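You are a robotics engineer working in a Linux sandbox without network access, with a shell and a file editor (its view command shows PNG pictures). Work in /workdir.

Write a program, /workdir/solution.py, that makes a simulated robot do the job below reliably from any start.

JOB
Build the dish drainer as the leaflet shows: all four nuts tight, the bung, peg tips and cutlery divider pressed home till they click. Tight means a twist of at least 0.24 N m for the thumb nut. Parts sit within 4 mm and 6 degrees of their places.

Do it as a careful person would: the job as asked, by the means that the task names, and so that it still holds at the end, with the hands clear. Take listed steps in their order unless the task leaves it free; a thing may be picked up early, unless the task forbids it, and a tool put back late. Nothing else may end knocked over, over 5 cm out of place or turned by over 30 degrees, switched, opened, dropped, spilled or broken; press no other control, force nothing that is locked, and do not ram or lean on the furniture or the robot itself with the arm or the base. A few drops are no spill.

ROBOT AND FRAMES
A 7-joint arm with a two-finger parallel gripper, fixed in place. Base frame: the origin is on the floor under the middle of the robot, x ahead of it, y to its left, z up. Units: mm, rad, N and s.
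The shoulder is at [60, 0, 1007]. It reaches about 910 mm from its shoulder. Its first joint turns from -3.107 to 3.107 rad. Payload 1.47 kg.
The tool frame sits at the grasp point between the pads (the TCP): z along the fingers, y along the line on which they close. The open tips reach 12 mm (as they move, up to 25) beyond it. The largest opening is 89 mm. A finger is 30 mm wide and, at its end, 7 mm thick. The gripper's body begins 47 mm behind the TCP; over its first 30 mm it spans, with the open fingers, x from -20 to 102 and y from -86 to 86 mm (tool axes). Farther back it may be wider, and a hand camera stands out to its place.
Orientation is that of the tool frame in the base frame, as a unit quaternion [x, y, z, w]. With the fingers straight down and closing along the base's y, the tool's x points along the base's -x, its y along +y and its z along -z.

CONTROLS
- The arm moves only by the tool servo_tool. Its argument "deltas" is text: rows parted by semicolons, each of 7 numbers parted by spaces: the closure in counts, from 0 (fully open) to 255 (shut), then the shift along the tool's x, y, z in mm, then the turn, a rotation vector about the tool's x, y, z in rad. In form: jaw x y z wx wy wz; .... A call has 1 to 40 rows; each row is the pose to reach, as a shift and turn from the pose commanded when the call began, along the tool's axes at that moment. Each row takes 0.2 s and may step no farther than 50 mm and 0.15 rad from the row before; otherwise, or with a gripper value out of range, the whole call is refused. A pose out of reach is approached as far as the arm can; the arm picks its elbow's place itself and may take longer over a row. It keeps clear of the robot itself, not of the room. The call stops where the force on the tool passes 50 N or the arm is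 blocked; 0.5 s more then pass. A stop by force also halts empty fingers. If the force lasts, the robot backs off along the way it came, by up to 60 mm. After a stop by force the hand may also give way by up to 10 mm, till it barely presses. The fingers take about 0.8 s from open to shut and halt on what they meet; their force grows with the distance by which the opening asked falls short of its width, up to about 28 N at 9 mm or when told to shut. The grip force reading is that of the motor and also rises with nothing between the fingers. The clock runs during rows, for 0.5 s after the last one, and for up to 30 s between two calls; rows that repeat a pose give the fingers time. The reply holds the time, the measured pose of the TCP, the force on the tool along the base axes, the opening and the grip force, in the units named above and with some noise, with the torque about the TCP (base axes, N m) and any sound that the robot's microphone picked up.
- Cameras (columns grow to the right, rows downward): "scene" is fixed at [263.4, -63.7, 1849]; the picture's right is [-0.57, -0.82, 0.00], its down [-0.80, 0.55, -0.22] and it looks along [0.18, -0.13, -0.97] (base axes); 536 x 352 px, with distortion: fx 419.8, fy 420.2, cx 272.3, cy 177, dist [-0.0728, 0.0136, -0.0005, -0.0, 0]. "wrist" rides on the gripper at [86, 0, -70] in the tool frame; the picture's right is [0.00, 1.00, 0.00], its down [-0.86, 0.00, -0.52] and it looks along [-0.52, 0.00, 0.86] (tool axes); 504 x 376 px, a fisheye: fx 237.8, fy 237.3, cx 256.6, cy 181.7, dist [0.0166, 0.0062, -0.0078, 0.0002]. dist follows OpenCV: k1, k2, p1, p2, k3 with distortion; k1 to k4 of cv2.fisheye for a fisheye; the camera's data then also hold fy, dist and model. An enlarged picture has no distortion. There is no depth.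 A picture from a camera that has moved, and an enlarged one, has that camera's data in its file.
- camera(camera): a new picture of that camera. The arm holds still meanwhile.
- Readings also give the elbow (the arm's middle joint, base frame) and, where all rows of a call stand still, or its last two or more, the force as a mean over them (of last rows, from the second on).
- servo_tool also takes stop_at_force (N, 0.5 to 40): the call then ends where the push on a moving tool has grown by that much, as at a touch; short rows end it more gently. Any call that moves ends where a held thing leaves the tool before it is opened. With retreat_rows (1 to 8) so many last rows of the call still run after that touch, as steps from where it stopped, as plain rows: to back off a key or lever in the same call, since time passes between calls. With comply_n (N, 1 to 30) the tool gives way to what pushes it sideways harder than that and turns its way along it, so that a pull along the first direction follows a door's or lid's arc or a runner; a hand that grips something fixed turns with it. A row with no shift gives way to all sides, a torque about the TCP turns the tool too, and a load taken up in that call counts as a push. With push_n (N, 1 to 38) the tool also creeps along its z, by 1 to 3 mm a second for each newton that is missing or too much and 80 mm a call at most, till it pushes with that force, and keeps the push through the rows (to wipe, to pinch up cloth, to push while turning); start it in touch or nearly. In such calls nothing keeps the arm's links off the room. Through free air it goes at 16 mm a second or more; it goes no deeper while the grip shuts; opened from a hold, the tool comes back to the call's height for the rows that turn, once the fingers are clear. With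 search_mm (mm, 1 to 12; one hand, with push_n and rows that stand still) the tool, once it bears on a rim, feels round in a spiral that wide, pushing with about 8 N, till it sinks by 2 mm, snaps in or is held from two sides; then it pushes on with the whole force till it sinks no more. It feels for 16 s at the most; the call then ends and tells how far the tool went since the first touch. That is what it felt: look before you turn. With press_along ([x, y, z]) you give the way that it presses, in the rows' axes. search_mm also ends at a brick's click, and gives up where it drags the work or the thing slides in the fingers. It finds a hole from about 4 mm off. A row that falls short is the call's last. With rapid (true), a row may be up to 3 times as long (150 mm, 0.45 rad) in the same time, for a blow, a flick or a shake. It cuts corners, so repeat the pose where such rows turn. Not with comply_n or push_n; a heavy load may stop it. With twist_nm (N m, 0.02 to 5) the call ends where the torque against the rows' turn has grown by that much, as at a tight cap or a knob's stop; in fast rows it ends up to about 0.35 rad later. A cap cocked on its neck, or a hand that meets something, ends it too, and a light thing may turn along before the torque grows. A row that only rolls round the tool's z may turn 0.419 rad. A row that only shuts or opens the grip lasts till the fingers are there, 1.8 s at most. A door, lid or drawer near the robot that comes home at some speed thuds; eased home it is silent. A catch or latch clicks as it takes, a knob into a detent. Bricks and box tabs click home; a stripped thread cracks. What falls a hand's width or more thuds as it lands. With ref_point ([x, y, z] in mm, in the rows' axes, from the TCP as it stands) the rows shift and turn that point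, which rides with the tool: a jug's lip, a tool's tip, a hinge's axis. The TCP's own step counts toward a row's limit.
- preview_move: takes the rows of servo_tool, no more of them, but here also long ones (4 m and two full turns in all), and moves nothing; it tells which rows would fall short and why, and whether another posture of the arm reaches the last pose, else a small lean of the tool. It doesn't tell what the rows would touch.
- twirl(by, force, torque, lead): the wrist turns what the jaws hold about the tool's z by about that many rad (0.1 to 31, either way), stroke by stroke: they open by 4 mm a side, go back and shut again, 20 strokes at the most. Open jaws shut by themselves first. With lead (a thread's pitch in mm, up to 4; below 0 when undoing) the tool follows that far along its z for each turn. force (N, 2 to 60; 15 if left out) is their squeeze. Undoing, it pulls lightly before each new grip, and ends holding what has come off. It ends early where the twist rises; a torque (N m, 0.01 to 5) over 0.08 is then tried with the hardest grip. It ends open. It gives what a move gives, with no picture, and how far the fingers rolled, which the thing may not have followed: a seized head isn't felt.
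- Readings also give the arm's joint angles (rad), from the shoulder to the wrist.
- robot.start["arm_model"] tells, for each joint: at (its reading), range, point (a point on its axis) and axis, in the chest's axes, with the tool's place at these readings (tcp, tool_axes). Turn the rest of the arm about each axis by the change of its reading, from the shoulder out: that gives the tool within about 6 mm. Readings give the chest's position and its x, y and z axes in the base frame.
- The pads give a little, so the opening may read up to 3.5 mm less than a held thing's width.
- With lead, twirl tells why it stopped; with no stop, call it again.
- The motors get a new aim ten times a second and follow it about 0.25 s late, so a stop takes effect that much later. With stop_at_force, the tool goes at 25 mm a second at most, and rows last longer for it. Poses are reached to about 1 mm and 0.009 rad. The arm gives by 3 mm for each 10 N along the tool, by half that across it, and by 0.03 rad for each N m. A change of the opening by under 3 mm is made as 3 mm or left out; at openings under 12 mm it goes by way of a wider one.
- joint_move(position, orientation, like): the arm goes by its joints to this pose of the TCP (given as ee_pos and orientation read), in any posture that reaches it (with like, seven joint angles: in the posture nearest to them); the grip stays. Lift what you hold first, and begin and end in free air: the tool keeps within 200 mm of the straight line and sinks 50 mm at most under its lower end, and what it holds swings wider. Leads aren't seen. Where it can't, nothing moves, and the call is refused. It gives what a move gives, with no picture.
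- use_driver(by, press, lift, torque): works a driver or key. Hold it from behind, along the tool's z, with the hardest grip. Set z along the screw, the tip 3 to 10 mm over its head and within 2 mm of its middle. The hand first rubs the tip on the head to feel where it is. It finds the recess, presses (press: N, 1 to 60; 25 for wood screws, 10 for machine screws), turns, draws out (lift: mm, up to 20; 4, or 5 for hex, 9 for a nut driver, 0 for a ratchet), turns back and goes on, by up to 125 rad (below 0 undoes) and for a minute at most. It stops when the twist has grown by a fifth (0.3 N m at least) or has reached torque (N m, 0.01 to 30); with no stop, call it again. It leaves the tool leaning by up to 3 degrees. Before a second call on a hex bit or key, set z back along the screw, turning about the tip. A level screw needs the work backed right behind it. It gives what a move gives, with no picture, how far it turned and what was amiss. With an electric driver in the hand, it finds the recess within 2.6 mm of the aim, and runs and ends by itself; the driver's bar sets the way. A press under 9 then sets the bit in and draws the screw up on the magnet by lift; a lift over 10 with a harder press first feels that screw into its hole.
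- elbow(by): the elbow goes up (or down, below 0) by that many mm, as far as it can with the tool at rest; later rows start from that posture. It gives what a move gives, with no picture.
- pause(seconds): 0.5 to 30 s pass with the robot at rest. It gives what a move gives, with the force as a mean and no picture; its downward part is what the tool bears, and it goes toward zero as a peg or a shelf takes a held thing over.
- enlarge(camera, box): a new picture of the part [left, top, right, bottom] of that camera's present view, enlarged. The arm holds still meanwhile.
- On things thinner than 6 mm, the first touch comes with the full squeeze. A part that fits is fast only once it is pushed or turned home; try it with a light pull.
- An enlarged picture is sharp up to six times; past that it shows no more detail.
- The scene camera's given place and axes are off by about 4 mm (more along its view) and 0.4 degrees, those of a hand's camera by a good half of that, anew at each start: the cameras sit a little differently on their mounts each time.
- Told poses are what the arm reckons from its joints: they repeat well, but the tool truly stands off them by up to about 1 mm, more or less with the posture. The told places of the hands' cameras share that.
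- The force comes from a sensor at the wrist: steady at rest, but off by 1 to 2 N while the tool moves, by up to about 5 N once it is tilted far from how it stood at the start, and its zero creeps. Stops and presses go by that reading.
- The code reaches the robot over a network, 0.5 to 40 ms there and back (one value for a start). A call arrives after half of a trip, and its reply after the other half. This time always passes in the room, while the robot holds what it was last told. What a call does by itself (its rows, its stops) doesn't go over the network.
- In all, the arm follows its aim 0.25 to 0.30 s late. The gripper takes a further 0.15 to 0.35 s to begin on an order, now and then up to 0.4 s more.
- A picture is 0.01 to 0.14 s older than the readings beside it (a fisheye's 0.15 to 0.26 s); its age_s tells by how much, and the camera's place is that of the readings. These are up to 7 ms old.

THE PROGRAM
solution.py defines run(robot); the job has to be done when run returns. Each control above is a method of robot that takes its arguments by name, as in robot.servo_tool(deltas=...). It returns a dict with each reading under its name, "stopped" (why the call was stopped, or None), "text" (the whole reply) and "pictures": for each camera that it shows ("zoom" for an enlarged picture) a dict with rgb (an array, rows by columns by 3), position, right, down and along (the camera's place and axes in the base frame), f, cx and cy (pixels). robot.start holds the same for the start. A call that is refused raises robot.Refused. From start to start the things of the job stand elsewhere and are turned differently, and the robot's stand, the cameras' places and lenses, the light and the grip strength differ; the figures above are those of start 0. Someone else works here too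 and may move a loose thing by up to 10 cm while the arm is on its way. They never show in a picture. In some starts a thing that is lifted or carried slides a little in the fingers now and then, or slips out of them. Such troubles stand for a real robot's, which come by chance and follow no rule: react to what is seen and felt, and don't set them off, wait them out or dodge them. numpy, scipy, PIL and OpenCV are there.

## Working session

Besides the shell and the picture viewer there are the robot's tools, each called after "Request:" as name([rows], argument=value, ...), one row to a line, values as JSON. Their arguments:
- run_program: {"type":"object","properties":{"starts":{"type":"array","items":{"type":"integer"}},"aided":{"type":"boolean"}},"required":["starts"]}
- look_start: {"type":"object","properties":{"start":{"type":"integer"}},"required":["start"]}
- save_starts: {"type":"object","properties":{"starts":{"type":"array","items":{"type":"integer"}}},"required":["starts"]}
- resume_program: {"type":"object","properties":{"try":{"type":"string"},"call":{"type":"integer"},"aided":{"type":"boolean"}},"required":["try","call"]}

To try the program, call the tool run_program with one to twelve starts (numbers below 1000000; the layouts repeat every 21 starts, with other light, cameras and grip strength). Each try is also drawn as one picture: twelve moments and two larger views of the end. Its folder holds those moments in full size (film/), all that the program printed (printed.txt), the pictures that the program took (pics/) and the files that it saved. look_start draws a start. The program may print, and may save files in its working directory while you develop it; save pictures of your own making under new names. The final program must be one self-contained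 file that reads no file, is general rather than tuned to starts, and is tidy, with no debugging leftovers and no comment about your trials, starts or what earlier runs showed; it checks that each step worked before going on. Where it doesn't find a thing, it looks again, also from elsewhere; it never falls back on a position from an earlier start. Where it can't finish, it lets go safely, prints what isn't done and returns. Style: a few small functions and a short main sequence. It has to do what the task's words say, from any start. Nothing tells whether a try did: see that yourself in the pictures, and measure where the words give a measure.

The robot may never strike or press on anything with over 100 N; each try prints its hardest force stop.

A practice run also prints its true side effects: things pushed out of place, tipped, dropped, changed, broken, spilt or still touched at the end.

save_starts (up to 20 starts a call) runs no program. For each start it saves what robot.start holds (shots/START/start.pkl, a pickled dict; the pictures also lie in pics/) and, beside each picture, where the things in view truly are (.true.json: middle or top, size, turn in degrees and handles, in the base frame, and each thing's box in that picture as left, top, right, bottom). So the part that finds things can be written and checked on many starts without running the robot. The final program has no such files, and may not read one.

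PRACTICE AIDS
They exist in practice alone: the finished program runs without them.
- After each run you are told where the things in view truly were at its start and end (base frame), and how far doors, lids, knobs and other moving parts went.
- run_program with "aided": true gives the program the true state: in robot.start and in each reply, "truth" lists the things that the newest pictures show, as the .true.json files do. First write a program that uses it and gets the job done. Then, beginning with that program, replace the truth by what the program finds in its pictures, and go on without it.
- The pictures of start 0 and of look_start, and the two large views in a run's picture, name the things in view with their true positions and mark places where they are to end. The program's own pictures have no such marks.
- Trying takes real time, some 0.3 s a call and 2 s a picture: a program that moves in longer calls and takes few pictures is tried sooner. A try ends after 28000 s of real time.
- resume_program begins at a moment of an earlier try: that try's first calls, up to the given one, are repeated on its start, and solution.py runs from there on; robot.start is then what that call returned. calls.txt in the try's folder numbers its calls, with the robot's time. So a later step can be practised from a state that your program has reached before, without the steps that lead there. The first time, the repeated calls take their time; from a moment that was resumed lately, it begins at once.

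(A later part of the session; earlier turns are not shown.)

Request:
run_program(starts=[1,2,3,11,19,20,5,7,9,10,16,17])

```text
start 1: the program ran to its end; ended at 1093 s after 793 calls; force stops 0; side effects: none; picture: runs/022_start1/film.png
truly, at the start (base frame, mm): dish drainer base middle [427.0, 306.0, 761.0], turned -52.0 degrees; bamboo rail middle [324.0, 508.0, 749.0], turned 40.0 degrees; bamboo rail middle [270.0, 563.0, 749.0], turned 36.0 degrees; plate hoop middle [600.0, 112.0, 795.0], turned -50.0 degrees; plate hoop middle [623.0, 85.0, 795.0], turned -50.0 degrees; plate hoop middle [647.0, 58.0, 795.0], turned -50.0 degrees; plate hoop middle [667.0, 34.0, 795.0], turned -50.0 degrees; plate hoop middle [693.0, 3.0, 795.0], turned -50.0 degrees; glass peg middle [683.0, 170.0, 801.0], turned -50.0 degrees; glass peg middle [721.0, 124.0, 801.0], turned -50.0 degrees; glass peg middle [760.0, 78.0, 801.0], turned -50.0 degrees; cutlery cup middle [256.0, 672.0, 790.0], turned 19.0 degrees; drain bung middle [432.0, 63.0, 753.0], turned 75.0 degrees; thumb nut middle [169.0, 429.0, 748.0], turned -139.0 degrees; thumb nut middle [78.0, 457.0, 748.0], turned 83.0 degrees; thumb nut middle [516.0, -22.0, 748.0], turned 11.0 degrees
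truly, at the end (base frame, mm): dish drainer base middle [426.0, 305.0, 761.0], turned -52.0 degrees; bamboo rail middle [436.0, 312.0, 762.0], turned -52.0 degrees; bamboo rail middle [364.0, 258.0, 762.0], turned 128.0 degrees; plate hoop middle [357.0, 342.0, 804.0], turned -52.0 degrees; plate hoop middle [380.0, 312.0, 804.0], turned -53.0 degrees; plate hoop middle [401.0, 285.0, 804.0], turned -53.0 degrees; plate hoop middle [424.0, 255.0, 804.0], turned -53.0 degrees; plate hoop middle [444.0, 228.0, 804.0], turned -52.0 degrees; glass peg middle [457.0, 388.0, 810.0], turned 23.0 degrees; glass peg middle [413.0, 444.0, 810.0], turned 26.0 degrees; glass peg middle [501.0, 330.0, 810.0], turned -23.0 degrees; cutlery cup middle [549.0, 266.0, 803.0], turned -63.0 degrees; drain bung middle [411.0, 271.0, 767.0], turned 98.0 degrees; thumb nut middle [362.0, 408.0, 779.0], turned -168.0 degrees; thumb nut middle [509.0, 218.0, 779.0], turned 10.0 degrees; thumb nut middle [438.0, 163.0, 779.0], turned 40.0 degrees
trying again: the rail did not go in
trying again: the rail did not go in
trying again: the hoop did not go in
trying again: the hoop did not go in
trying again: the hoop did not go in

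start 2: the program ran to its end; ended at 996 s after 712 calls; force stops 0; side effects: none; picture: runs/022_start2/film.png
truly, at the start (base frame, mm): dish drainer base middle [530.0, -153.0, 761.0], turned -86.0 degrees; bamboo rail middle [523.0, 65.0, 749.0], turned 179.0 degrees; bamboo rail middle [529.0, 131.0, 749.0], turned 3.0 degrees; plate hoop middle [482.0, -430.0, 795.0], turned -84.0 degrees; plate hoop middle [486.0, -466.0, 795.0], turned -84.0 degrees; plate hoop middle [490.0, -502.0, 795.0], turned -84.0 degrees; plate hoop middle [493.0, -533.0, 795.0], turned -84.0 degrees; plate hoop middle [497.0, -574.0, 795.0], turned -84.0 degrees; glass peg middle [583.0, -430.0, 801.0], turned -84.0 degrees; glass peg middle [589.0, -489.0, 801.0], turned -84.0 degrees; glass peg middle [595.0, -549.0, 801.0], turned -84.0 degrees; cutlery cup middle [505.0, 305.0, 790.0], turned -157.0 degrees; drain bung middle [373.0, -148.0, 753.0], turned -84.0 degrees; thumb nut middle [314.0, 155.0, 748.0], turned -136.0 degrees; thumb nut middle [365.0, -434.0, 748.0], turned -35.0 degrees; thumb nut middle [359.0, -265.0, 748.0], turned 164.0 degrees
truly, at the end (base frame, mm): dish drainer base middle [530.0, -153.0, 761.0], turned -86.0 degrees; bamboo rail middle [542.0, -152.0, 762.0], turned 94.0 degrees; bamboo rail middle [452.0, -158.0, 762.0], turned -86.0 degrees; plate hoop middle [493.0, -85.0, 804.0], turned -86.0 degrees; plate hoop middle [494.0, -119.0, 804.0], turned -86.0 degrees; plate hoop middle [497.0, -155.0, 804.0], turned -86.0 degrees; plate hoop middle [499.0, -193.0, 804.0], turned -86.0 degrees; plate hoop middle [502.0, -227.0, 804.0], turned 94.0 degrees; glass peg middle [596.0, -31.0, 810.0], turned -26.0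 degrees; glass peg middle [601.0, -103.0, 810.0], turned -86.0 degrees; glass peg middle [606.0, -174.0, 810.0], turned -102.0 degrees; cutlery cup middle [610.0, -254.0, 803.0], turned 132.0 degrees; drain bung middle [498.0, -174.0, 767.0], turned -95.0 degrees; thumb nut middle [534.0, -33.0, 779.0], turned 176.0 degrees; thumb nut middle [460.0, -278.0, 779.0], turned 81.0 degrees; thumb nut middle [550.0, -272.0, 779.0], turned 176.0 degrees
trying again: the nut did not go in

start 3: the program ran to its end; ended at 994 s after 715 calls; force stops 0; side effects: none; picture: runs/022_start3/film.png
truly, at the start (base frame, mm): dish drainer base middle [506.0, 443.0, 761.0], turned -48.0 degrees; bamboo rail middle [330.0, 550.0, 749.0], turned 45.0 degrees; bamboo rail middle [273.0, 573.0, 749.0], turned 43.0 degrees; plate hoop middle [658.0, 183.0, 795.0], turned -37.0 degrees; plate hoop middle [687.0, 161.0, 795.0], turned -37.0 degrees; plate hoop middle [715.0, 139.0, 795.0], turned -37.0 degrees; plate hoop middle [740.0, 120.0, 795.0], turned -37.0 degrees; plate hoop middle [773.0, 96.0, 795.0], turned -37.0 degrees; glass peg middle [726.0, 256.0, 801.0], turned -37.0 degrees; glass peg middle [774.0, 220.0, 801.0], turned -37.0 degrees; glass peg middle [822.0, 184.0, 801.0], turned -37.0 degrees; cutlery cup middle [74.0, 697.0, 790.0], turned 0.0 degrees; drain bung middle [633.0, 38.0, 753.0], turned -166.0 degrees; thumb nut middle [424.0, 267.0, 748.0], turned -132.0 degrees; thumb nut middle [278.0, 382.0, 748.0], turned 55.0 degrees; thumb nut middle [344.0, 386.0, 748.0], turned 173.0 degrees
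truly, at the end (base frame, mm): dish drainer base middle [506.0, 442.0, 761.0], turned -48.0 degrees; bamboo rail middle [448.0, 389.0, 762.0], turned 132.0 degrees; bamboo rail middle [516.0, 450.0, 762.0], turned 132.0 degrees; plate hoop middle [433.0, 473.0, 804.0], turned -48.0 degrees; plate hoop middle [459.0, 445.0, 804.0], turned -48.0 degrees; plate hoop middle [482.0, 420.0, 804.0], turned -48.0 degrees; plate hoop middle [508.0, 392.0, 804.0], turned -48.0 degrees; plate hoop middle [531.0, 367.0, 804.0], turned 132.0 degrees; glass peg middle [482.0, 579.0, 810.0], turned 13.0 degrees; glass peg middle [531.0, 526.0, 810.0], turned 27.0 degrees; glass peg middle [579.0, 473.0, 810.0], turned 27.0 degrees; cutlery cup middle [633.0, 415.0, 803.0], turned -93.0 degrees; drain bung middle [494.0, 407.0, 767.0], turned -94.0 degrees; thumb nut middle [596.0, 361.0, 779.0], turned -127.0 degrees; thumb nut middle [368.0, 478.0, 779.0], turned 47.0 degrees; thumb nut middle [529.0, 301.0, 779.0], turned 148.0 degrees

start 11: the program ran to its end; ended at 1028 s after 749 calls; force stops 0; side effects: none; picture: runs/022_start11/film.png
truly, at the start (base frame, mm): dish drainer base middle [499.0, -117.0, 761.0], turned -90.0 degrees; bamboo rail middle [544.0, 107.0, 749.0], turned -178.0 degrees; bamboo rail middle [311.0, 274.0, 749.0], turned 92.0 degrees; plate hoop middle [451.0, -423.0, 795.0], turned -96.0 degrees; plate hoop middle [447.0, -459.0, 795.0], turned -96.0 degrees; plate hoop middle [444.0, -495.0, 795.0], turned -96.0 degrees; plate hoop middle [441.0, -526.0, 795.0], turned -96.0 degrees; plate hoop middle [437.0, -567.0, 795.0], turned -96.0 degrees; glass peg middle [549.0, -443.0, 801.0], turned -96.0 degrees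; glass peg middle [544.0, -502.0, 801.0], turned -96.0 degrees; glass peg middle [538.0, -562.0, 801.0], turned -96.0 degrees; cutlery cup middle [416.0, 211.0, 790.0], turned -5.0 degrees; drain bung middle [329.0, -185.0, 753.0], turned 169.0 degrees; thumb nut middle [303.0, -45.0, 748.0], turned 43.0 degrees; thumb nut middle [314.0, -367.0, 748.0], turned 133.0 degrees; thumb nut middle [414.0, -313.0, 748.0], turned -122.0 degrees
truly, at the end (base frame, mm): dish drainer base middle [497.0, -117.0, 761.0], turned -90.0 degrees; bamboo rail middle [509.0, -118.0, 762.0], turned 90.0 degrees; bamboo rail middle [420.0, -117.0, 762.0], turned -90.0 degrees; plate hoop middle [465.0, -46.0, 804.0], turned -90.0 degrees; plate hoop middle [465.0, -82.0, 804.0], turned -90.0 degrees; plate hoop middle [464.0, -116.0, 804.0], turned -90.0 degrees; plate hoop middle [465.0, -153.0, 804.0], turned -90.0 degrees; plate hoop middle [465.0, -189.0, 804.0], turned -90.0 degrees; glass peg middle [572.0, 1.0, 810.0], turned -29.0 degrees; glass peg middle [572.0, -71.0, 810.0], turned -75.0 degrees; glass peg middle [572.0, -143.0, 810.0], turned -105.0 degrees; cutlery cup middle [571.0, -222.0, 803.0], turned -80.0 degrees; drain bung middle [464.0, -135.0, 767.0], turned -175.0 degrees; thumb nut middle [509.0, -237.0, 779.0], turned 22.0 degrees; thumb nut middle [509.0, 3.0, 779.0], turned -160.0 degrees; thumb nut middle [419.0, 3.0, 779.0], turned -111.0 degrees
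trying again: the nut is not where it was
trying again: the divider has swung in the fingers
trying again: the divider has swung in the fingers
trying again: the divider has swung in the fingers
trying again: the divider has swung in the fingers
trying again: the divider has swung in the fingers

start 19: the program ran to its end; ended at 1019 s after 747 calls; force stops 0; side effects: none; picture: runs/022_start19/film.png
truly, at the start (base frame, mm): dish drainer base middle [487.0, -31.0, 761.0], turned -90.0 degrees; bamboo rail middle [556.0, 182.0, 749.0], turned -4.0 degrees; bamboo rail middle [532.0, 278.0, 749.0], turned -11.0 degrees; plate hoop middle [609.0, -333.0, 795.0], turned -114.0 degrees; plate hoop middle [594.0, -366.0, 795.0], turned -114.0 degrees; plate hoop middle [579.0, -399.0, 795.0], turned -114.0 degrees; plate hoop middle [566.0, -427.0, 795.0], turned -114.0 degrees; plate hoop middle [549.0, -464.0, 795.0], turned -114.0 degrees; glass peg middle [696.0, -383.0, 801.0], turned -114.0 degrees; glass peg middle [671.0, -438.0, 801.0], turned -114.0 degrees; glass peg middle [646.0, -492.0, 801.0], turned -114.0 degrees; cutlery cup middle [488.0, 383.0, 790.0], turned 124.0 degrees; drain bung middle [666.0, -195.0, 753.0], turned -156.0 degrees; thumb nut middle [677.0, 82.0, 748.0], turned -5.0 degrees; thumb nut middle [307.0, -109.0, 748.0], turned -10.0 degrees; thumb nut middle [424.0, -275.0, 748.0], turned 109.0 degrees
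truly, at the end (base frame, mm): dish drainer base middle [486.0, -31.0, 761.0], turned -90.0 degrees; bamboo rail middle [498.0, -31.0, 762.0], turned -90.0 degrees; bamboo rail middle [408.0, -31.0, 762.0], turned -90.0 degrees; plate hoop middle [454.0, 41.0, 804.0], turned -90.0 degrees; plate hoop middle [453.0, 5.0, 804.0], turned -90.0 degrees; plate hoop middle [454.0, -33.0, 804.0], turned -90.0 degrees; plate hoop middle [454.0, -67.0, 804.0], turned -90.0 degrees; plate hoop middle [453.0, -105.0, 804.0], turned -90.0 degrees; glass peg middle [561.0, 86.0, 810.0], turned -60.0 degrees; glass peg middle [561.0, 14.0, 810.0], turned -45.0 degrees; glass peg middle [561.0, -58.0, 810.0], turned -45.0 degrees; cutlery cup middle [562.0, -137.0, 803.0], turned 19.0 degrees; drain bung middle [453.0, -49.0, 767.0], turned -126.0 degrees; thumb nut middle [408.0, -151.0, 779.0], turned -103.0 degrees; thumb nut middle [498.0, -151.0, 779.0], turned -2.0 degrees; thumb nut middle [498.0, 89.0, 779.0], turned 145.0 degrees
trying again: the nut did not go in

start 20: the program ran to its end; ended at 710 s after 471 calls; force stops 0; side effects: none; picture: runs/022_start20/film.png
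truly, at the start (base frame, mm): dish drainer base middle [473.0, -45.0, 761.0], turned -90.0 degrees; bamboo rail middle [488.0, 161.0, 749.0], turned 1.0 degrees; bamboo rail middle [505.0, 266.0, 749.0], turned -1.0 degrees; plate hoop middle [456.0, -329.0, 795.0], turned -91.0 degrees; plate hoop middle [455.0, -365.0, 795.0], turned -91.0 degrees; plate hoop middle [455.0, -401.0, 795.0], turned -91.0 degrees; plate hoop middle [454.0, -432.0, 795.0], turned -91.0 degrees; plate hoop middle [453.0, -472.0, 795.0], turned -91.0 degrees; glass peg middle [556.0, -340.0, 801.0], turned -91.0 degrees; glass peg middle [555.0, -400.0, 801.0], turned -91.0 degrees; glass peg middle [553.0, -460.0, 801.0], turned -91.0 degrees; cutlery cup middle [471.0, 346.0, 790.0], turned 164.0 degrees; drain bung middle [309.0, -94.0, 753.0], turned 101.0 degrees; thumb nut middle [306.0, -18.0, 748.0], turned -97.0 degrees; thumb nut middle [320.0, -244.0, 748.0], turned 147.0 degrees; thumb nut middle [434.0, -246.0, 748.0], turned 33.0 degrees
truly, at the end (base frame, mm): dish drainer base middle [473.0, -45.0, 761.0], turned -90.0 degrees; bamboo rail middle [485.0, -45.0, 762.0], turned -90.0 degrees; bamboo rail middle [395.0, -45.0, 762.0], turned 90.0 degrees; plate hoop middle [456.0, -329.0, 795.0], turned -91.0 degrees; plate hoop middle [455.0, -365.0, 795.0], turned -91.0 degrees; plate hoop middle [455.0, -401.0, 795.0], turned -91.0 degrees; plate hoop middle [454.0, -432.0, 795.0], turned -91.0 degrees; plate hoop middle [453.0, -472.0, 795.0], turned -91.0 degrees; glass peg middle [556.0, -340.0, 801.0], turned -91.0 degrees; glass peg middle [555.0, -400.0, 801.0], turned -91.0 degrees; glass peg middle [553.0, -460.0, 801.0], turned -91.0 degrees; cutlery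 cup middle [471.0, 346.0, 790.0], turned 164.0 degrees; drain bung middle [440.0, -63.0, 767.0], turned 101.0 degrees; thumb nut middle [485.0, -165.0, 779.0], turned -115.0 degrees; thumb nut middle [289.0, -227.0, 748.0], turned -29.0 degrees; thumb nut middle [394.0, 75.0, 779.0], turned -43.0 degrees
trying again: the rail did not go in
trying again: the nut slipped out of the fingers
trying again: the nut is not where it was
trying again: the nut is not where it was
trying again: the nut is not where it was
trying again: the nut is not where it was
trying again: the nut is not where it was
trying again: the nut is not where it was
trying again: the nut is not where it was
trying again: the nut is not where it was
trying again: the nut is not where it was
trying again: the nut is not where it was
trying again: the nut is not where it was
trying again: the nut is not where it was
trying again: the nut is not where it was
stopped: the nut could not be fitted; not done: nut, hoop, hoop, hoop, hoop, hoop, peg, peg, peg, tip, tip, tip, cup, divider

start 5: the program ran to its end; ended at 1014 s after 742 calls; force stops 0; side effects: none; picture: runs/022_start5/film.png
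truly, at the start (base frame, mm): dish drainer base middle [534.0, 296.0, 761.0], turned -52.0 degrees; bamboo rail middle [308.0, 372.0, 749.0], turned 52.0 degrees; bamboo rail middle [269.0, 431.0, 749.0], turned 46.0 degrees; plate hoop middle [618.0, 64.0, 795.0], turned -49.0 degrees; plate hoop middle [642.0, 37.0, 795.0], turned -49.0 degrees; plate hoop middle [665.0, 9.0, 795.0], turned -49.0 degrees; plate hoop middle [686.0, -14.0, 795.0], turned -49.0 degrees; plate hoop middle [712.0, -45.0, 795.0], turned -49.0 degrees; glass peg middle [700.0, 122.0, 801.0], turned -49.0 degrees; glass peg middle [739.0, 76.0, 801.0], turned -49.0 degrees; glass peg middle [779.0, 31.0, 801.0], turned -49.0 degrees; cutlery cup middle [327.0, 584.0, 790.0], turned -145.0 degrees; drain bung middle [463.0, 73.0, 753.0], turned -95.0 degrees; thumb nut middle [176.0, 435.0, 748.0], turned -132.0 degrees; thumb nut middle [393.0, 163.0, 748.0], turned -83.0 degrees; thumb nut middle [574.0, -64.0, 748.0], turned -113.0 degrees
truly, at the end (base frame, mm): dish drainer base middle [533.0, 296.0, 761.0], turned -52.0 degrees; bamboo rail middle [543.0, 304.0, 762.0], turned -52.0 degrees; bamboo rail middle [472.0, 248.0, 762.0], turned -52.0 degrees; plate hoop middle [464.0, 333.0, 804.0], turned -51.0 degrees; plate hoop middle [485.0, 304.0, 804.0], turned -51.0 degrees; plate hoop middle [508.0, 276.0, 804.0], turned -52.0 degrees; plate hoop middle [530.0, 248.0, 804.0], turned -52.0 degrees; plate hoop middle [552.0, 219.0, 804.0], turned -52.0 degrees; glass peg middle [519.0, 435.0, 810.0], turned 9.0 degrees; glass peg middle [564.0, 379.0, 810.0], turned -38.0 degrees; glass peg middle [608.0, 322.0, 810.0], turned -52.0 degrees; cutlery cup middle [658.0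, 259.0, 803.0], turned 134.0 degrees; drain bung middle [519.0, 262.0, 767.0], turned -87.0 degrees; thumb nut middle [469.0, 398.0, 779.0], turned -175.0 degrees; thumb nut middle [398.0, 342.0, 779.0], turned -81.0 degrees; thumb nut middle [546.0, 154.0, 779.0], turned 38.0 degrees
trying again: the hoop did not go in

start 7: the program ran to its end; ended at 1081 s after 797 calls; force stops 0; side effects: none; picture: runs/022_start7/film.png
truly, at the start (base frame, mm): dish drainer base middle [414.0, 364.0, 761.0], turned -42.0 degrees; bamboo rail middle [262.0, 492.0, 749.0], turned 42.0 degrees; bamboo rail middle [217.0, 519.0, 749.0], turned 43.0 degrees; plate hoop middle [649.0, 217.0, 795.0], turned -47.0 degrees; plate hoop middle [674.0, 191.0, 795.0], turned -47.0 degrees; plate hoop middle [699.0, 165.0, 795.0], turned -47.0 degrees; plate hoop middle [721.0, 142.0, 795.0], turned -47.0 degrees; plate hoop middle [749.0, 113.0, 795.0], turned -47.0 degrees; glass peg middle [729.0, 279.0, 801.0], turned -47.0 degrees; glass peg middle [770.0, 235.0, 801.0], turned -47.0 degrees; glass peg middle [811.0, 192.0, 801.0], turned -47.0 degrees; cutlery cup middle [179.0, 670.0, 790.0], turned 63.0 degrees; drain bung middle [609.0, 270.0, 753.0], turned 49.0 degrees; thumb nut middle [213.0, 267.0, 748.0], turned 35.0 degrees; thumb nut middle [430.0, 113.0, 748.0], turned 34.0 degrees; thumb nut middle [257.0, 229.0, 748.0], turned 137.0 degrees
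truly, at the end (base frame, mm): dish drainer base middle [414.0, 363.0, 761.0], turned -42.0 degrees; bamboo rail middle [362.0, 304.0, 762.0], turned -42.0 degrees; bamboo rail middle [422.0, 372.0, 762.0], turned -42.0 degrees; plate hoop middle [339.0, 386.0, 804.0], turned -42.0 degrees; plate hoop middle [365.0, 362.0, 804.0], turned -42.0 degrees; plate hoop middle [394.0, 337.0, 804.0], turned -42.0 degrees; plate hoop middle [419.0, 314.0, 804.0], turned -42.0 degrees; plate hoop middle [446.0, 290.0, 804.0], turned -41.0 degrees; glass peg middle [376.0, 497.0, 810.0], turned 3.0 degrees; glass peg middle [429.0, 450.0, 810.0], turned 17.0 degrees; glass peg middle [483.0, 401.0, 810.0], turned 18.0 degrees; cutlery cup middle [542.0, 348.0, 803.0], turned -11.0 degrees; drain bung middle [405.0, 326.0, 767.0], turned -38.0 degrees; thumb nut middle [272.0, 385.0, 779.0], turned 30.0 degrees; thumb nut middle [511.0, 292.0, 779.0], turned 45.0 degrees; thumb nut middle [451.0, 225.0, 779.0], turned 119.0 degrees
trying again: the rail did not go in
trying again: the rail did not go in
trying again: the rail did not go in
trying again: the rail did not go in
trying again: the rail did not go in
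trying again: the hoop did not go in

start 9: the program ran to its end; ended at 990 s after 720 calls; force stops 0; side effects: none; picture: runs/022_start9/film.png
truly, at the start (base frame, mm): dish drainer base middle [527.0, 320.0, 761.0], turned -49.0 degrees; bamboo rail middle [383.0, 463.0, 749.0], turned 47.0 degrees; bamboo rail middle [277.0, 471.0, 749.0], turned 38.0 degrees; plate hoop middle [623.0, 65.0, 795.0], turned -37.0 degrees; plate hoop middle [652.0, 43.0, 795.0], turned -37.0 degrees; plate hoop middle [680.0, 22.0, 795.0], turned -37.0 degrees; plate hoop middle [705.0, 3.0, 795.0], turned -37.0 degrees; plate hoop middle [738.0, -22.0, 795.0], turned -37.0 degrees; glass peg middle [691.0, 139.0, 801.0], turned -37.0 degrees; glass peg middle [739.0, 103.0, 801.0], turned -37.0 degrees; glass peg middle [787.0, 67.0, 801.0], turned -37.0 degrees; cutlery cup middle [191.0, 528.0, 790.0], turned 0.0 degrees; drain bung middle [609.0, -81.0, 753.0], turned 54.0 degrees; thumb nut middle [291.0, 281.0, 748.0], turned 80.0 degrees; thumb nut middle [459.0, 147.0, 748.0], turned -115.0 degrees; thumb nut middle [509.0, 82.0, 748.0], turned 56.0 degrees
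truly, at the end (base frame, mm): dish drainer base middle [527.0, 319.0, 761.0], turned -49.0 degrees; bamboo rail middle [536.0, 327.0, 762.0], turned -49.0 degrees; bamboo rail middle [469.0, 267.0, 762.0], turned -49.0 degrees; plate hoop middle [455.0, 351.0, 804.0], turned -48.0 degrees; plate hoop middle [479.0, 324.0, 804.0], turned -49.0 degrees; plate hoop middle [503.0, 298.0, 804.0], turned -49.0 degrees; plate hoop middle [527.0, 269.0, 804.0], turned -49.0 degrees; plate hoop middle [550.0, 244.0, 804.0], turned -48.0 degrees; glass peg middle [505.0, 457.0, 810.0], turned 12.0 degrees; glass peg middle [553.0, 404.0, 810.0], turned -33.0 degrees; glass peg middle [600.0, 349.0, 810.0], turned -49.0 degrees; cutlery cup middle [654.0, 289.0, 803.0], turned -93.0 degrees; drain bung middle [514.0, 284.0, 767.0], turned -177.0 degrees; thumb nut middle [548.0, 177.0, 779.0], turned 55.0 degrees; thumb nut middle [457.0, 417.0, 779.0], turned -109.0 degrees; thumb nut middle [615.0, 237.0, 779.0], turned 18.0 degrees

start 10: the program ran to its end; ended at 130 s after 77 calls; force stops 0; side effects: none; picture: runs/022_start10/film.png
truly, at the start (base frame, mm): dish drainer base middle [463.0, -190.0, 761.0], turned -87.0 degrees; bamboo rail middle [481.0, 3.0, 749.0], turned -1.0 degrees; bamboo rail middle [477.0, 107.0, 749.0], turned -6.0 degrees; plate hoop middle [393.0, -461.0, 795.0], turned -87.0 degrees; plate hoop middle [394.0, -497.0, 795.0], turned -87.0 degrees; plate hoop middle [396.0, -533.0, 795.0], turned -87.0 degrees; plate hoop middle [398.0, -564.0, 795.0], turned -87.0 degrees; plate hoop middle [400.0, -605.0, 795.0], turned -87.0 degrees; glass peg middle [493.0, -466.0, 801.0], turned -87.0 degrees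; glass peg middle [496.0, -526.0, 801.0], turned -87.0 degrees; glass peg middle [499.0, -585.0, 801.0], turned -87.0 degrees; cutlery cup middle [423.0, 203.0, 790.0], turned -143.0 degrees; drain bung middle [397.0, -665.0, 753.0], turned -26.0 degrees; thumb nut middle [281.0, -165.0, 748.0], turned -163.0 degrees; thumb nut middle [300.0, -386.0, 748.0], turned -49.0 degrees; thumb nut middle [280.0, -60.0, 748.0], turned 33.0 degrees
truly, at the end (base frame, mm): dish drainer base middle [463.0, -190.0, 761.0], turned -87.0 degrees; bamboo rail middle [481.0, 3.0, 749.0], turned -1.0 degrees; bamboo rail middle [477.0, 107.0, 749.0], turned -6.0 degrees; plate hoop middle [393.0, -461.0, 795.0], turned -87.0 degrees; plate hoop middle [394.0, -497.0, 795.0], turned -87.0 degrees; plate hoop middle [396.0, -533.0, 795.0], turned -87.0 degrees; plate hoop middle [398.0, -564.0, 795.0], turned -87.0 degrees; plate hoop middle [400.0, -605.0, 795.0], turned -87.0 degrees; glass peg middle [493.0, -466.0, 801.0], turned -87.0 degrees; glass peg middle [496.0, -526.0, 801.0], turned -87.0 degrees; glass peg middle [499.0, -585.0, 801.0], turned -87.0 degrees; cutlery cup middle [423.0, 203.0, 790.0], turned -143.0 degrees; drain bung middle [397.0, -665.0, 753.0], turned -26.0 degrees; thumb nut middle [281.0, -165.0, 748.0], turned -163.0 degrees; thumb nut middle [300.0, -386.0, 748.0], turned -49.0 degrees; thumb nut middle [280.0, -60.0, 748.0], turned 33.0 degrees
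trying again: the arm did not get to its goal
trying again: the arm did not get to its goal
trying again: the arm did not get to its goal
trying again: the arm did not get to its goal
trying again: the arm did not get to its goal
trying again: the arm did not get to its goal
trying again: the arm did not get to its goal
trying again: the arm did not get to its goal
trying again: the arm did not get to its goal
trying again: the arm did not get to its goal
trying again: the arm did not get to its goal
trying again: the arm did not get to its goal
stopped: the bung could not be fitted; not done: bung, rail, rail, nut, nut, nut, nut, hoop, hoop, hoop, hoop, hoop, peg, peg, peg, tip, tip, tip, cup, divider

start 16: the program ran to its end; ended at 1034 s after 739 calls; force stops 0; side effects: none; picture: runs/022_start16/film.png
truly, at the start (base frame, mm): dish drainer base middle [478.0, 366.0, 761.0], turned -45.0 degrees; bamboo rail middle [274.0, 502.0, 749.0], turned 50.0 degrees; bamboo rail middle [137.0, 707.0, 749.0], turned 144.0 degrees; plate hoop middle [597.0, 141.0, 795.0], turned -45.0 degrees; plate hoop middle [623.0, 115.0, 795.0], turned -45.0 degrees; plate hoop middle [648.0, 90.0, 795.0], turned -45.0 degrees; plate hoop middle [670.0, 67.0, 795.0], turned -45.0 degrees; plate hoop middle [699.0, 39.0, 795.0], turned -45.0 degrees; glass peg middle [675.0, 204.0, 801.0], turned -45.0 degrees; glass peg middle [717.0, 162.0, 801.0], turned -45.0 degrees; glass peg middle [759.0, 119.0, 801.0], turned -45.0 degrees; cutlery cup middle [380.0, 739.0, 790.0], turned 114.0 degrees; drain bung middle [575.0, 6.0, 753.0], turned -129.0 degrees; thumb nut middle [355.0, 216.0, 748.0], turned -168.0 degrees; thumb nut middle [233.0,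 374.0, 748.0], turned -41.0 degrees; thumb nut middle [470.0, 142.0, 748.0], turned -169.0 degrees
truly, at the end (base frame, mm): dish drainer base middle [477.0, 365.0, 761.0], turned -45.0 degrees; bamboo rail middle [486.0, 374.0, 762.0], turned -45.0 degrees; bamboo rail middle [422.0, 310.0, 762.0], turned -45.0 degrees; plate hoop middle [405.0, 392.0, 804.0], turned -45.0 degrees; plate hoop middle [429.0, 368.0, 804.0], turned -45.0 degrees; plate hoop middle [455.0, 341.0, 804.0], turned -45.0 degrees; plate hoop middle [479.0, 317.0, 804.0], turned -45.0 degrees; plate hoop middle [504.0, 291.0, 804.0], turned -45.0 degrees; glass peg middle [447.0, 501.0, 810.0], turned 30.0 degrees; glass peg middle [498.0, 450.0, 810.0], turned 59.0 degrees; glass peg middle [548.0, 399.0, 810.0], turned -16.0 degrees; cutlery cup middle [606.0, 342.0, 803.0], turned 172.0 degrees; drain bung middle [467.0, 329.0, 767.0], turned 51.0 degrees; thumb nut middle [570.0, 288.0, 779.0], turned -173.0 degrees; thumb nut middle [401.0, 458.0, 779.0], turned -63.0 degrees; thumb nut middle [337.0, 395.0, 779.0], turned -144.0 degrees

start 17: the program ran to its end; ended at 1066 s after 826 calls; force stops 0; side effects: none; picture: runs/022_start17/film.png
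truly, at the start (base frame, mm): dish drainer base middle [454.0, -186.0, 761.0], turned -89.0 degrees; bamboo rail middle [422.0, 5.0, 749.0], turned 0.0 degrees; bamboo rail middle [381.0, 95.0, 749.0], turned 3.0 degrees; plate hoop middle [384.0, -495.0, 795.0], turned -88.0 degrees; plate hoop middle [385.0, -531.0, 795.0], turned -88.0 degrees; plate hoop middle [387.0, -567.0, 795.0], turned -88.0 degrees; plate hoop middle [388.0, -598.0, 795.0], turned -88.0 degrees; plate hoop middle [390.0, -639.0, 795.0], turned -88.0 degrees; glass peg middle [484.0, -500.0, 801.0], turned -88.0 degrees; glass peg middle [487.0, -560.0, 801.0], turned -88.0 degrees; glass peg middle [489.0, -620.0, 801.0], turned -88.0 degrees; cutlery cup middle [537.0, 180.0, 790.0], turned -70.0 degrees; drain bung middle [237.0, -687.0, 753.0], turned -8.0 degrees; thumb nut middle [250.0, -97.0, 748.0], turned -95.0 degrees; thumb nut middle [247.0, -256.0, 748.0], turned 44.0 degrees; thumb nut middle [262.0, -149.0, 748.0], turned 78.0 degrees
truly, at the end (base frame, mm): dish drainer base middle [453.0, -185.0, 761.0], turned -89.0 degrees; bamboo rail middle [375.0, -187.0, 762.0], turned -89.0 degrees; bamboo rail middle [465.0, -185.0, 762.0], turned -89.0 degrees; plate hoop middle [418.0, -114.0, 804.0], turned -89.0 degrees; plate hoop middle [418.0, -150.0, 804.0], turned -89.0 degrees; plate hoop middle [419.0, -186.0, 804.0], turned -89.0 degrees; plate hoop middle [421.0, -223.0, 804.0], turned -89.0 degrees; plate hoop middle [422.0, -256.0, 804.0], turned 91.0 degrees; glass peg middle [525.0, -66.0, 810.0], turned -44.0 degrees; glass peg middle [527.0, -138.0, 810.0], turned -74.0 degrees; glass peg middle [528.0, -210.0, 810.0], turned -89.0 degrees; cutlery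 cup middle [529.0, -289.0, 803.0], turned -129.0 degrees; drain bung middle [420.0, -204.0, 767.0], turned 39.0 degrees; thumb nut middle [377.0, -307.0, 779.0], turned -117.0 degrees; thumb nut middle [463.0, -65.0, 779.0], turned 86.0 degrees; thumb nut middle [467.0, -305.0, 779.0], turned 75.0 degrees
trying again: the nut did not go in
trying again: the nut did not go in
trying again: the divider has swung in the fingers
trying again: the divider has swung in the fingers
trying again: the divider has swung in the fingers
trying again: the divider has swung in the fingers
trying again: the divider has swung in the fingers
trying again: the divider has swung in the fingers
trying again: the divider has swung in the fingers
trying again: the divider has swung in the fingers
trying again: the divider has swung in the fingers
trying again: the divider has swung in the fingers
trying again: the divider has swung in the fingers
trying again: the divider has swung in the fingers
stopped: the divider could not be fitted; not done: divider
```

```bash
cd /workdir; for s in 1 2 3 11 19 20 5 7 9 10 16 17; do echo "== $s"; grep -E 'PRINT|TWIST|CAL|end$' runs/022_start$s/out.txt | cut -c1-110 | uniq -f2 | tr '\n' '|' | cut -c1-700; echo; done; cat dev/show.sh dev/around.sh
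```

```text
== 1
[28 56]    CAL level 740.5 [0.11 1.62 3.5  0.04 0.14 0.08] leaflet [627.83 404.74]|[82 124] PRINT trying again: the rail did not go in|[199 282]    TWIST 0.37|[261 372]    TWIST 0.36|[321 460]    TWIST 0.35|[382 547]    TWIST 0.40|[466 671] PRINT trying again: the hoop did not go in|[793 1094] end|

== 2
[28 58]    CAL level 739.9 [ 1.75  0.32 -4.24  0.03  0.01 -0.01] leaflet [ 704.06 -138.47]|[134 190] PRINT trying again: the nut did not go in|[175 250]    TWIST 0.39|[231 334]    TWIST 0.37|[290 417]    TWIST 0.41|[348 505]    TWIST 0.36|[712 996] end|

== 3
[31 60]    CAL level 739.7 [-1.1  -1.78  0.8   0.01  0.05 -0.  ] leaflet [545.27 634.52]|[169 249]    TWIST 0.37|[289 416]    TWIST 0.34|[347 499]    TWIST 0.36|[715 994] end|

== 11
[28 60]    CAL level 740.0 [ 1.68  1.84  0.22  0.15  0.   -0.01] leaflet [ 715.09 -110.63]|[165 249]    TWIST 0.40|[226 339]    TWIST 0.34|[237 354] PRINT trying again: the nut is not where it was|[290 431]    TWIST 0.35|[345 510]    TWIST 0.34|[697 986] PRINT trying again: the divider has swung in the fingers|[749 1028] end|

== 19
[28 60]    CAL level 739.9 [1.68 2.05 4.76 0.06 0.06 0.03] leaflet [728.19  11.33]|[132 191] PRINT trying again: the nut did not go in|[179 254]    TWIST 0.34|[242 344]    TWIST 0.35|[304 432]    TWIST 0.38|[747 1020] end|

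== 20
[29 57]    CAL level 739.9 [-1.33  2.   -1.25 -0.08 -0.05 -0.03] leaflet [683.62 -79.51]|[105 151] PRINT trying again: the rail did not go in|[133 191] PRINT trying again: the nut slipped out of the fingers|[139 203] PRINT trying again: the nut is not where it was|[191 285]    TWIST 0.37|[249 374]    TWIST 0.34|[307 456]    TWIST 0.35|[318 474] PRINT trying again: the nut is not where it was|[469 707] PRINT stopped: the nut could not be fitted; not done: nut, hoop, hoop, hoop, hoop, hoop, peg, peg, p|[471 710] end|

== 5
[28 55]    CAL level 739.8 [-0.   -0.98 -9.34 -0.07 -0.01 -0.01] leaflet [632.29 424.02]|[168 239]    TWIST 0.35|[288 411]    TWIST 0.34|[349 503]    TWIST 0.36|[378 544] PRINT trying again: the hoop did not go in|[742 1014] end|

== 7
[31 63]    CAL level 739.7 [ 0.71  2.3  -7.9   0.15 -0.1  -0.09] leaflet [457.48 554.21]|[108 155] PRINT trying again: the rail did not go in|[237 322]    TWIST 0.42|[304 417]    TWIST 0.40|[362 496]    TWIST 0.36|[419 580]    TWIST 0.35|[501 696] PRINT trying again: the hoop did not go in|[797 1081] end|

== 9
[30 62]    CAL level 739.9 [ 1.72  0.29 -4.25 -0.02 -0.15 -0.12] leaflet [742.29 414.61]|[163 245]    TWIST 0.35|[284 416]    TWIST 0.38|[342 499]    TWIST 0.35|[720 990] end|

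== 10
[28 59]    CAL level 739.7 [-0.34  0.04 -1.27 -0.02 -0.12 -0.09] leaflet [ 646.38 -311.78]|[54 103] PRINT trying again: the arm did not get to its goal|[76 128] PRINT stopped: the bung could not be fitted; not done: bung, rail, rail, nut, nut, nut, nut, hoop, ho|[77 130] end|

== 16
[30 62]    CAL level 740.1 [-2.92  1.73  0.59  0.12 -0.04 -0.  ] leaflet [618.55 560.61]|[164 264]    TWIST 0.38|[229 354]    TWIST 0.41|[286 436]    TWIST 0.35|[357 538]    TWIST 0.36|[739 1034] end|

== 17
[27 58]    CAL level 739.9 [1.4  4.02 0.9  0.08 0.05 0.02] leaflet [ 653.57 -184.84]|[133 193] PRINT trying again: the nut did not go in|[172 250]    TWIST 0.34|[232 337]    TWIST 0.35|[261 372] PRINT trying again: the nut did not go in|[315 440]    TWIST 0.39|[375 522]    TWIST 0.36|[727 990] PRINT trying again: the divider has swung in the fingers|[815 1049] PRINT stopped: the divider could not be fitted; not done: divider|[826 1066] end|

#!/bin/bash
# compact log: show.sh run [from] [to]
f=$(ls -d runs/$1*|tail -1)/out.txt
awk -v a=${2:-0} -v b=${3:-99999} '{ if (match($0,/^\[[0-9]+/)) n=substr($0,2,RLENGTH-1)+0; if (n>=a && n<=b) print }' $f | grep -v ' pause ' | sed -e 's/the force on the tool changed by as much as was asked.*/F!/' -e 's/ J[-0-9.,]*//' | cut -c1-${W:-260}
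#!/bin/bash
# around.sh run pattern nth before after
d=$(ls -d runs/$1|tail -1); n=$(grep "$2" $d/out.txt | sed -n "${3}p" | sed -e 's/^\[\([0-9]*\).*/\1/')
W=${W:-170} dev/show.sh $1 $((n-$4)) $((n+$5)) | sed -E -e 's/servo ([0-9]+) ([0-9]+) [-0-9. e]* (\{|>)/s\1 \2 \3/' -e 's/ T [-0-9.]*//' 
```

```bash
cd /workdir; W=330 dev/show.sh 022_start10 28 58; grep -m3 -o 'J[-0-9.,]* .*' runs/022_start10/out.txt | tail -1; sed -n 1,200p runs/022_start10/out.txt | grep -E '^\[5[0-5] ' | cut -c1-420 | tail -6
```

```text
[28 59]    CAL level 739.7 [-0.34  0.04 -1.27 -0.02 -0.12 -0.09] leaflet [ 646.38 -311.78]
[28 59] STATE step 0 bung
[29 60]    servo 3 255 0.122 -0.624 -112 0 -0 -0  > 450.2 -139.4 890.0 F 0.0 0.0 0.0 T 0.01 w 0.0
[30 66]    servo 25 0 -184 -176 -229 -0.712 0.109 2.78  > 357.6 -375.6 1119.6 F 0.0 0.4 0.3 T -0.01 w 88.8
[33 69]    servo 9 0 -98.5 -309 -54 0.335 -0.0013 -0.613  > 529.9 -94.8 1119.7 F -0.1 0.0 -0.1 T 0.01 w 88.8
[36 72]    servo 9 0 -99.4 -309 -54.4 0.337 0.0002 -0.615  > 480.9 230.0 1120.3 F -0.1 -0.5 -0.5 T 0.04 w 88.8
[37 74]    elbow {'by': 200} > 481.1 229.5 1119.6 F -0.1 -0.2 -0.4 T 0.01 w 88.8 out of reach, approached as far as the arm can: row 1
[40 77]    servo 9 0 -97.5 -310 -53.4 0.335 0.0011 -0.61  > 234.3 449.2 1119.7 F 0.1 -0.8 -0.6 T 0.04 w 88.8
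[42 78]    stock gone [] lack [] [9, 10, 11, 12] 7.5s
[42 78]    chose bung [184. 371. 740.] polar [391.46  -0.06   0.     0.  ] at [-0.  0. 35.] 8.5s
[43 89]    servo 7 166 -189 -19.2 159 0.0268 -0.501 -0.107  > 184.4 372.5 889.6 F 0.0 -0.1 0.1 T 0.02 w 30.7
[44 89]    elbow {'by': 200} > 184.5 372.7 890.0 F 0.1 -0.3 0.0 T 0.01 w 30.7 out of reach, approached as far as the arm can: row 1
[46 90]    stock gone [('bung', [184.0, 371.0])] lack ['bung'] [13] 0.3s
[47 92]    servo 6 0 -118 43.6 -150 -0.0052 0.0517 0.232  > 195.0 247.1 1040.0 F -0.1 0.0 -0.2 T 0.01 w 88.8
[50 95]    servo 4 0 -17.8 -98.5 -0.968 0.019 -0.0001 -0.357  > 99.9 278.1 1039.6 F 0.1 -0.3 -0.1 T 0.01 w 88.8
[52 96]    stock gone [] lack [] [14, 15] 3.0s
[52 96]    chose bung [-84. 171. 740.] polar [222.07  -0.09   0.    -0.15] at [ 1. -1. 37.] 0.5s
[53 102]    servo 12 166 -145 -166 230 -0.0454 -0.187 -0.927  > -16.7 236.7 958.7 F 0.1 -0.2 -0.1 T 0.01 w 31.2 out of reach, approached as far as the arm can: row 5 (row 5: the arm would meet the robot's body; short by 22.0 mm and 0.087 rad)
[54 103] PRINT trying again: the arm did not get to its goal
[54 103]    chose bung [-84. 171. 740.] polar [222.07  -0.09   0.    -0.15] at [ 1. -1. 37.] 0.6s
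[55 104]    servo 5 166 -35.2 -85.4 69.2 -0.0444 -0.0923 -0.422  > -29.3 227.2 947.3 F 0.1 -0.2 -0.1 T 0.01 w 31.2 out of reach, approached as far as the arm can: row 1 (row 1: the arm would meet the robot's body; short by 10.0 mm and 0.035 rad)
[56 105] PRINT trying again: the arm did not get to its goal
[56 105]    chose bung [-84. 171. 740.] polar [222.07  -0.09   0.    -0.15] at [ 1. -1. 37.] 0.6s
[57 106]    servo 4 166 -25.4 -72.7 57.6 -0.0375 -0.0792 -0.35  > -29.2 227.3 947.5 F 0.1 -0.2 -0.2 T 0.01 w 31.2 out of reach, approached as far as the arm can: row 1 (row 1: the arm would meet the robot's body; short by 33.0 mm and 0.122 rad)
[58 108] PRINT trying again: the arm did not get to its goal
[58 108]    chose bung [-84. 171. 740.] polar [222.07  -0.09   0.    -0.15] at [ 1. -1. 37.] 0.5s
J0.2,-0.4,0.2,2.2,0.1,0.9,-0.1 out of reach, approached as far as the arm can: row 1
[52 96]    chose bung [-84. 171. 740.] polar [222.07  -0.09   0.    -0.15] at [ 1. -1. 37.] 0.5s
[53 102]    servo 12 166 -145 -166 230 -0.0454 -0.187 -0.927  > -16.7 236.7 958.7 F 0.1 -0.2 -0.1 T 0.01 w 31.2 J1.5,-0.8,0.3,2.7,0.2,1.3,-0.3 out of reach, approached as far as the arm can: row 5 (row 5: the arm would meet the robot's body; short by 22.0 mm and 0.087 rad)
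[54 103]    pause {'seconds': 0.5} > -16.4 236.9 958.8 F 0.1 -0.2 -0.1 T 0.01 w 31.2 J1.5,-0.8,0.3,2.7,0.2,1.3,-0.3
[54 103] PRINT trying again: the arm did not get to its goal
[54 103]    chose bung [-84. 171. 740.] polar [222.07  -0.09   0.    -0.15] at [ 1. -1. 37.] 0.6s
[55 104]    servo 5 166 -35.2 -85.4 69.2 -0.0444 -0.0923 -0.422  > -29.3 227.2 947.3 F 0.1 -0.2 -0.1 T 0.01 w 31.2 J1.8,-0.8,0.2,2.7,0.1,1.3,-0.2 out of reach, approached as far as the arm can: row 1 (row 1: the arm would meet the robot's body; short by 10.0 mm and 0.035 rad)
```

```bash
cd /workdir; W=200 dev/show.sh 022_start20 118 146;  W=200 dev/show.sh 022_start20 308 345
```

```text
[119 167]    fit inspect RAIL [34] 0.85 at [395.87 -44.52 752.21] d [ 0.16  0.07 -0.69] [ 0.2  -0.05 -0.02] 0.1s
[119 167] STATE step 3 nut
[119 167]    chose nut [ 321. -244.  740.] polar [356.97  -0.49   0.     0.  ] at [ 0.  0. 28.] 3.3s
[120 171]    servo 2 163 1.19 0.752 -76.1 -0 0 -0  > 395.6 -4.3 889.8 F 0.1 0.0 0.3 T 0.02 w 31.6
[121 175]    servo 16 135 -240 -74.1 -4.47 -0.0073 -0.02 1.83  > 321.3 -245.1 890.1 F 0.1 -0.1 0.1 T 0.01 w 41.6
[123 176]    stock gone [] lack [] [35] 0.4s
[123 176]    chose nut [ 320. -245.  740.] polar [357.18  -0.49  -0.     0.  ] at [ 0.  0. 28.] 3.2s
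[124 181]    servo 5 135 -0.769 1.04 99 -0.0008 -0.0011 -0.0003  > 320.0 -245.1 790.8 F 0.2 -0.1 0.0 T 0.03 w 41.6
[126 182]    fit sight NUT [36] 0.80 at [ 320.22 -244.91  739.9 ] d [ 0.27  0.05 -0.  ] [ 0. -0.  0.] 0.1s
[127 183]    servo 1 135 0.213 -0.0006 4.94 0.0013 0.001 0.0004  > 320.2 -244.9 785.7 F 0.0 -0.2 -0.2 T 0.02 w 41.6
[128 185]    servo 4 135 -0 0 17.6 0 0 -0 {'stop_at_force': 8} > 319.8 -244.7 768.6 F 0.1 -0.2 0.2 T 0.01 w 41.6
[129 186]    servo 1 255 0 0 0 0 0 0  > 320.4 -245.3 768.6 F 0.3 0.0 0.1 T 0.0 w 25.2
[130 188]    servo 3 255 0 0 -24 0 0 -0  > 320.3 -245.6 793.2 F -0.2 -0.2 -0.4 T 0.0 w 25.2
[131 189]    servo 3 255 0 0 -118 0 0 -0  > 320.2 -245.2 909.6 F -0.3 -0.1 0.1 T 0.01 w 22.8 heard: thud
[132 190]    servo 13 255 77 -352 77.3 0.0008 0.0019 -0.526  > 327.5 -239.5 910.4 F 0.2 -0.4 0.0 T 0.0 w 0.0 stopped in row 1: the held thing left the tool; the commanded pose is now the measured one
[133 191] PRINT trying again: the nut slipped out of the fingers
[133 191]    chose nut [ 320. -245.  740.] polar [357.34  -0.49   0.     0.  ] at [ 0.  0. 28.] 3.0s
[134 195]    servo 2 135 -5.68 7.06 20.4 0 0 0.0117  > 319.9 -245.0 890.3 F 0.0 -0.3 0.2 T 0.01 w 42.0
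[136 196]    stock gone [('nut', [320.0, -245.0])] lack [] [37] 0.3s
[136 196]    chose nut [ 291. -228.  740.] polar [324.31   0.53  -0.    -0.  ] at [ 0.  0. 29.] 2.9s
[137 202]    servo 13 135 -32.6 -9.11 99.1 -0.0001 0.0009 1.05  > 290.8 -227.6 790.9 F 0.2 0.0 0.3 T 0.01 w 42.0
[139 203]    fit sight NUT [38] 0.47 at [ 290.05 -229.46  739.9 ] d [-0.99 -1.87  0.  ] [ 0. -0. -0.] 0.1s
[139 203] PRINT trying again: the nut is not where it was
[139 203]    chose nut [ 602. -259.  740.] polar [600.1    0.08   0.    -0.  ] at [ 0.  0. 28.] 2.8s
[140 207]    servo 3 135 0.058 -0.119 -98.8 0 -0 0  > 290.5 -227.3 889.6 F 0.2 -0.3 -0.2 T 0.01 w 42.0
[141 210]    servo 9 135 110 -292 0.417 -0.0009 -0.001 -0.786  > 601.7 -258.8 889.4 F 0.1 -0.3 0.3 T 0.0 w 42.0
[143 211]    stock gone [] lack [] [39] 0.2s
[143 211]    chose nut [ 599. -258.  740.] polar [597.46  -0.97  -0.     0.  ] at [-0.  0. 28.] 3.0s
[144 217]    servo 13 135 -2.75 0.309 98.7 0.0008 -0.0004 -1.05  > 599.5 -257.6 790.6 F 0.0 -0.1 0.2 T 0.01 w 42.0
[146 218]    fit sight NUT [40] 0.77 at [ 598.83 -257.05  739.9 ] d [-0.22  0.61 -0.  ] [ 0. -0. -0.] 0.1s
[308 458]    servo 1 149 0 0 0 0 0 0  > 394.8 74.5 799.8 F 0.2 -0.4 -0.2 T 0.0 w 36.8
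[309 459]    servo 3 149 0.0197 -0.0818 -30.6 -0 0 0  > 394.4 74.8 830.5 F 0.0 -0.4 -0.3 T 0.0 w 36.8
[311 460]    fit inspect NUT [62] 0.65 at [395.08  74.89 770.31] d [-0.44 -0.02 -0.59] [-0.04 -0.17  0.  ] 0.1s
[311 460] STATE step 6 nut
[311 460]    chose nut [ 292. -226.  740.] polar [324.15   0.54  -0.     0.  ] at [ 0.  0. 29.] 0.6s
[312 462]    servo 2 149 0.0363 -0.191 -59.5 -0 -0 0  > 395.2 74.2 890.8 F 0.2 -0.1 -0.1 T 0.02 w 36.8
[313 468]    servo 32 135 -113 -297 0.883 -0.0005 -0.0043 -2.52  > 293.7 -227.4 890.0 F 0.3 -0.2 -0.2 T 0.0 w 42.0
[315 470]    stock gone [] lack [] [63] 0.3s
[315 470]    chose nut [ 290. -229.  740.] polar [324.6   0.   -0.   -0. ] at [ 0.  0. 28.] 0.7s
[316 473]    servo 9 135 2.09 3.69 98.9 -0.0009 0.001 -0.522  > 290.7 -229.5 790.2 F 0.1 -0.1 0.0 T 0.01 w 42.0
[318 474]    fit sight NUT [64] 0.47 at [ 291.29 -229.    739.9 ] d [ 1.58  0.34 -0.  ] [ 0. -0.  0.] 0.1s
[318 474] PRINT trying again: the nut is not where it was
[319 475]    servo 3 135 0 0 -99 0 0 0  > 290.1 -229.4 889.9 F 0.1 -0.1 -0.2 T 0.01 w 42.0
[320 478]    servo 8 0 152 55.5 -230 -0.0289 0.499 0.113  > 360.1 -376.2 1119.9 F 0.1 -0.5 -0.7 T 0.04 w 88.8
[323 481]    servo 9 0 -99 -309 -54.4 0.336 0.0005 -0.613  > 530.7 -94.9 1119.6 F 0.1 0.1 -0.3 T 0.0 w 88.8
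[326 484]    servo 9 0 -99 -309 -53.8 0.335 -0.0001 -0.614  > 480.8 230.5 1119.5 F 0.6 0.3 -0.1 T -0.01 w 88.8
[329 488]    servo 9 0 -99.1 -309 -53.9 0.335 0.001 -0.614  > 233.9 447.5 1119.1 F 0.3 0.4 0.4 T 0.01 w 88.8
[330 489]    elbow {'by': 200} > 234.2 447.5 1119.1 F 0.1 0.4 0.5 T 0.01 w 88.8 out of reach, approached as far as the arm can: row 1
[332 490]    stock gone [] lack [] [65, 66, 67, 68] 5.5s
[332 490]    chose nut [ 290. -228.  740.] polar [323.73   0.     0.    -0.  ] at [ 0.  0. 28.] 6.5s
[333 502]    servo 24 135 -645 296 -89.2 -0.491 -0.326 1.94  > 290.0 -227.7 888.2 F 0.1 0.0 -0.2 T 0.02 w 41.6
[335 503]    stock gone [] lack [] [69] 0.3s
[335 503]    chose nut [ 291. -228.  740.] polar [324.47   0.01  -0.     0.  ] at [ 0.  0. 28.] 0.7s
[336 506]    servo 5 135 0.684 -0.417 98.5 -0 0 0.0017  > 290.9 -227.7 789.8 F 0.1 -0.1 0.1 T 0.01 w 41.6
[338 507]    fit sight NUT [70] 0.50 at [ 291.02 -228.73  739.9 ] d [ 0.43 -0.46  0.  ] [0. 0. 0.] 0.1s
[338 507] PRINT trying again: the nut is not where it was
[338 507]    chose nut [ 291. -228.  740.] polar [324.47   0.01  -0.     0.  ] at [ 0.  0. 28.] 0.6s
[339 509]    servo 3 135 -0.055 0.0228 -99.3 0 -0 -0  > 290.5 -228.4 889.4 F 0.2 -0.2 0.1 T 0.01 w 41.6
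[340 510]    servo 2 135 0.12 0.167 -0 0.0002 0.0006 -0.0001  > 290.5 -228.1 889.1 F 0.1 -0.2 -0.1 T 0.01 w 41.6
[342 511]    stock gone [] lack [] [71] 0.2s
[342 511]    chose nut [ 290. -228.  740.] polar [324.43   0.     0.     0.  ] at [ 0.  0. 28.] 0.6s
[343 513]    servo 5 135 0.072 0.103 98.7 0.0002 0.0006 -0.0009  > 290.1 -228.9 791.0 F -0.1 -0.1 0.2 T 0.01 w 41.6
[345 514]    fit sight NUT [72] 0.45 at [ 290.8  -229.27  739.9 ] d [ 0.32 -0.94  0.  ] [ 0.  0. -0.] 0.1s
[345 514] PRINT trying again: the nut is not where it was
```

```bash
cd /workdir; cat dev/tile.py; python3 dev/tile.py /tmp/t.png 4 0.9 runs/022_start20/fits/0{36,37,38,64}.jpg runs/022_start10/fits/0{01,02,09,10}.jpg; ls runs/022_start10/fits | head -30 | tr '\n' ' '
```

```text
import sys, cv2, numpy as np
out=sys.argv[1]; cols=int(sys.argv[2]); sc=float(sys.argv[3])
ims=[]
for f in sys.argv[4:]:
    im=cv2.imread(f)
    im=cv2.resize(im,None,fx=sc,fy=sc,interpolation=cv2.INTER_CUBIC if sc>1 else cv2.INTER_AREA)
    cv2.putText(im,f.split('/')[-1][:-4],(3,14),0,0.45,(0,255,255),1)
    ims.append(im)
H=max(i.shape[0] for i in ims);W=max(i.shape[1] for i in ims)
ims=[np.pad(i,((0,H-i.shape[0]),(0,W-i.shape[1]),(0,0))) for i in ims]
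while len(ims)%cols: ims.append(np.zeros_like(ims[0]))
cv2.imwrite(out,np.vstack([np.hstack(ims[i:i+cols]) for i in range(0,len(ims),cols)]))
001.jpg 002.jpg 003.jpg 004.jpg 005.jpg 005.pkl 006.jpg 006.pkl 007.jpg 007.pkl 008.jpg 008.pkl 009.jpg 010.jpg 011.jpg 012.jpg 013.jpg 014.jpg 015.jpg 
```

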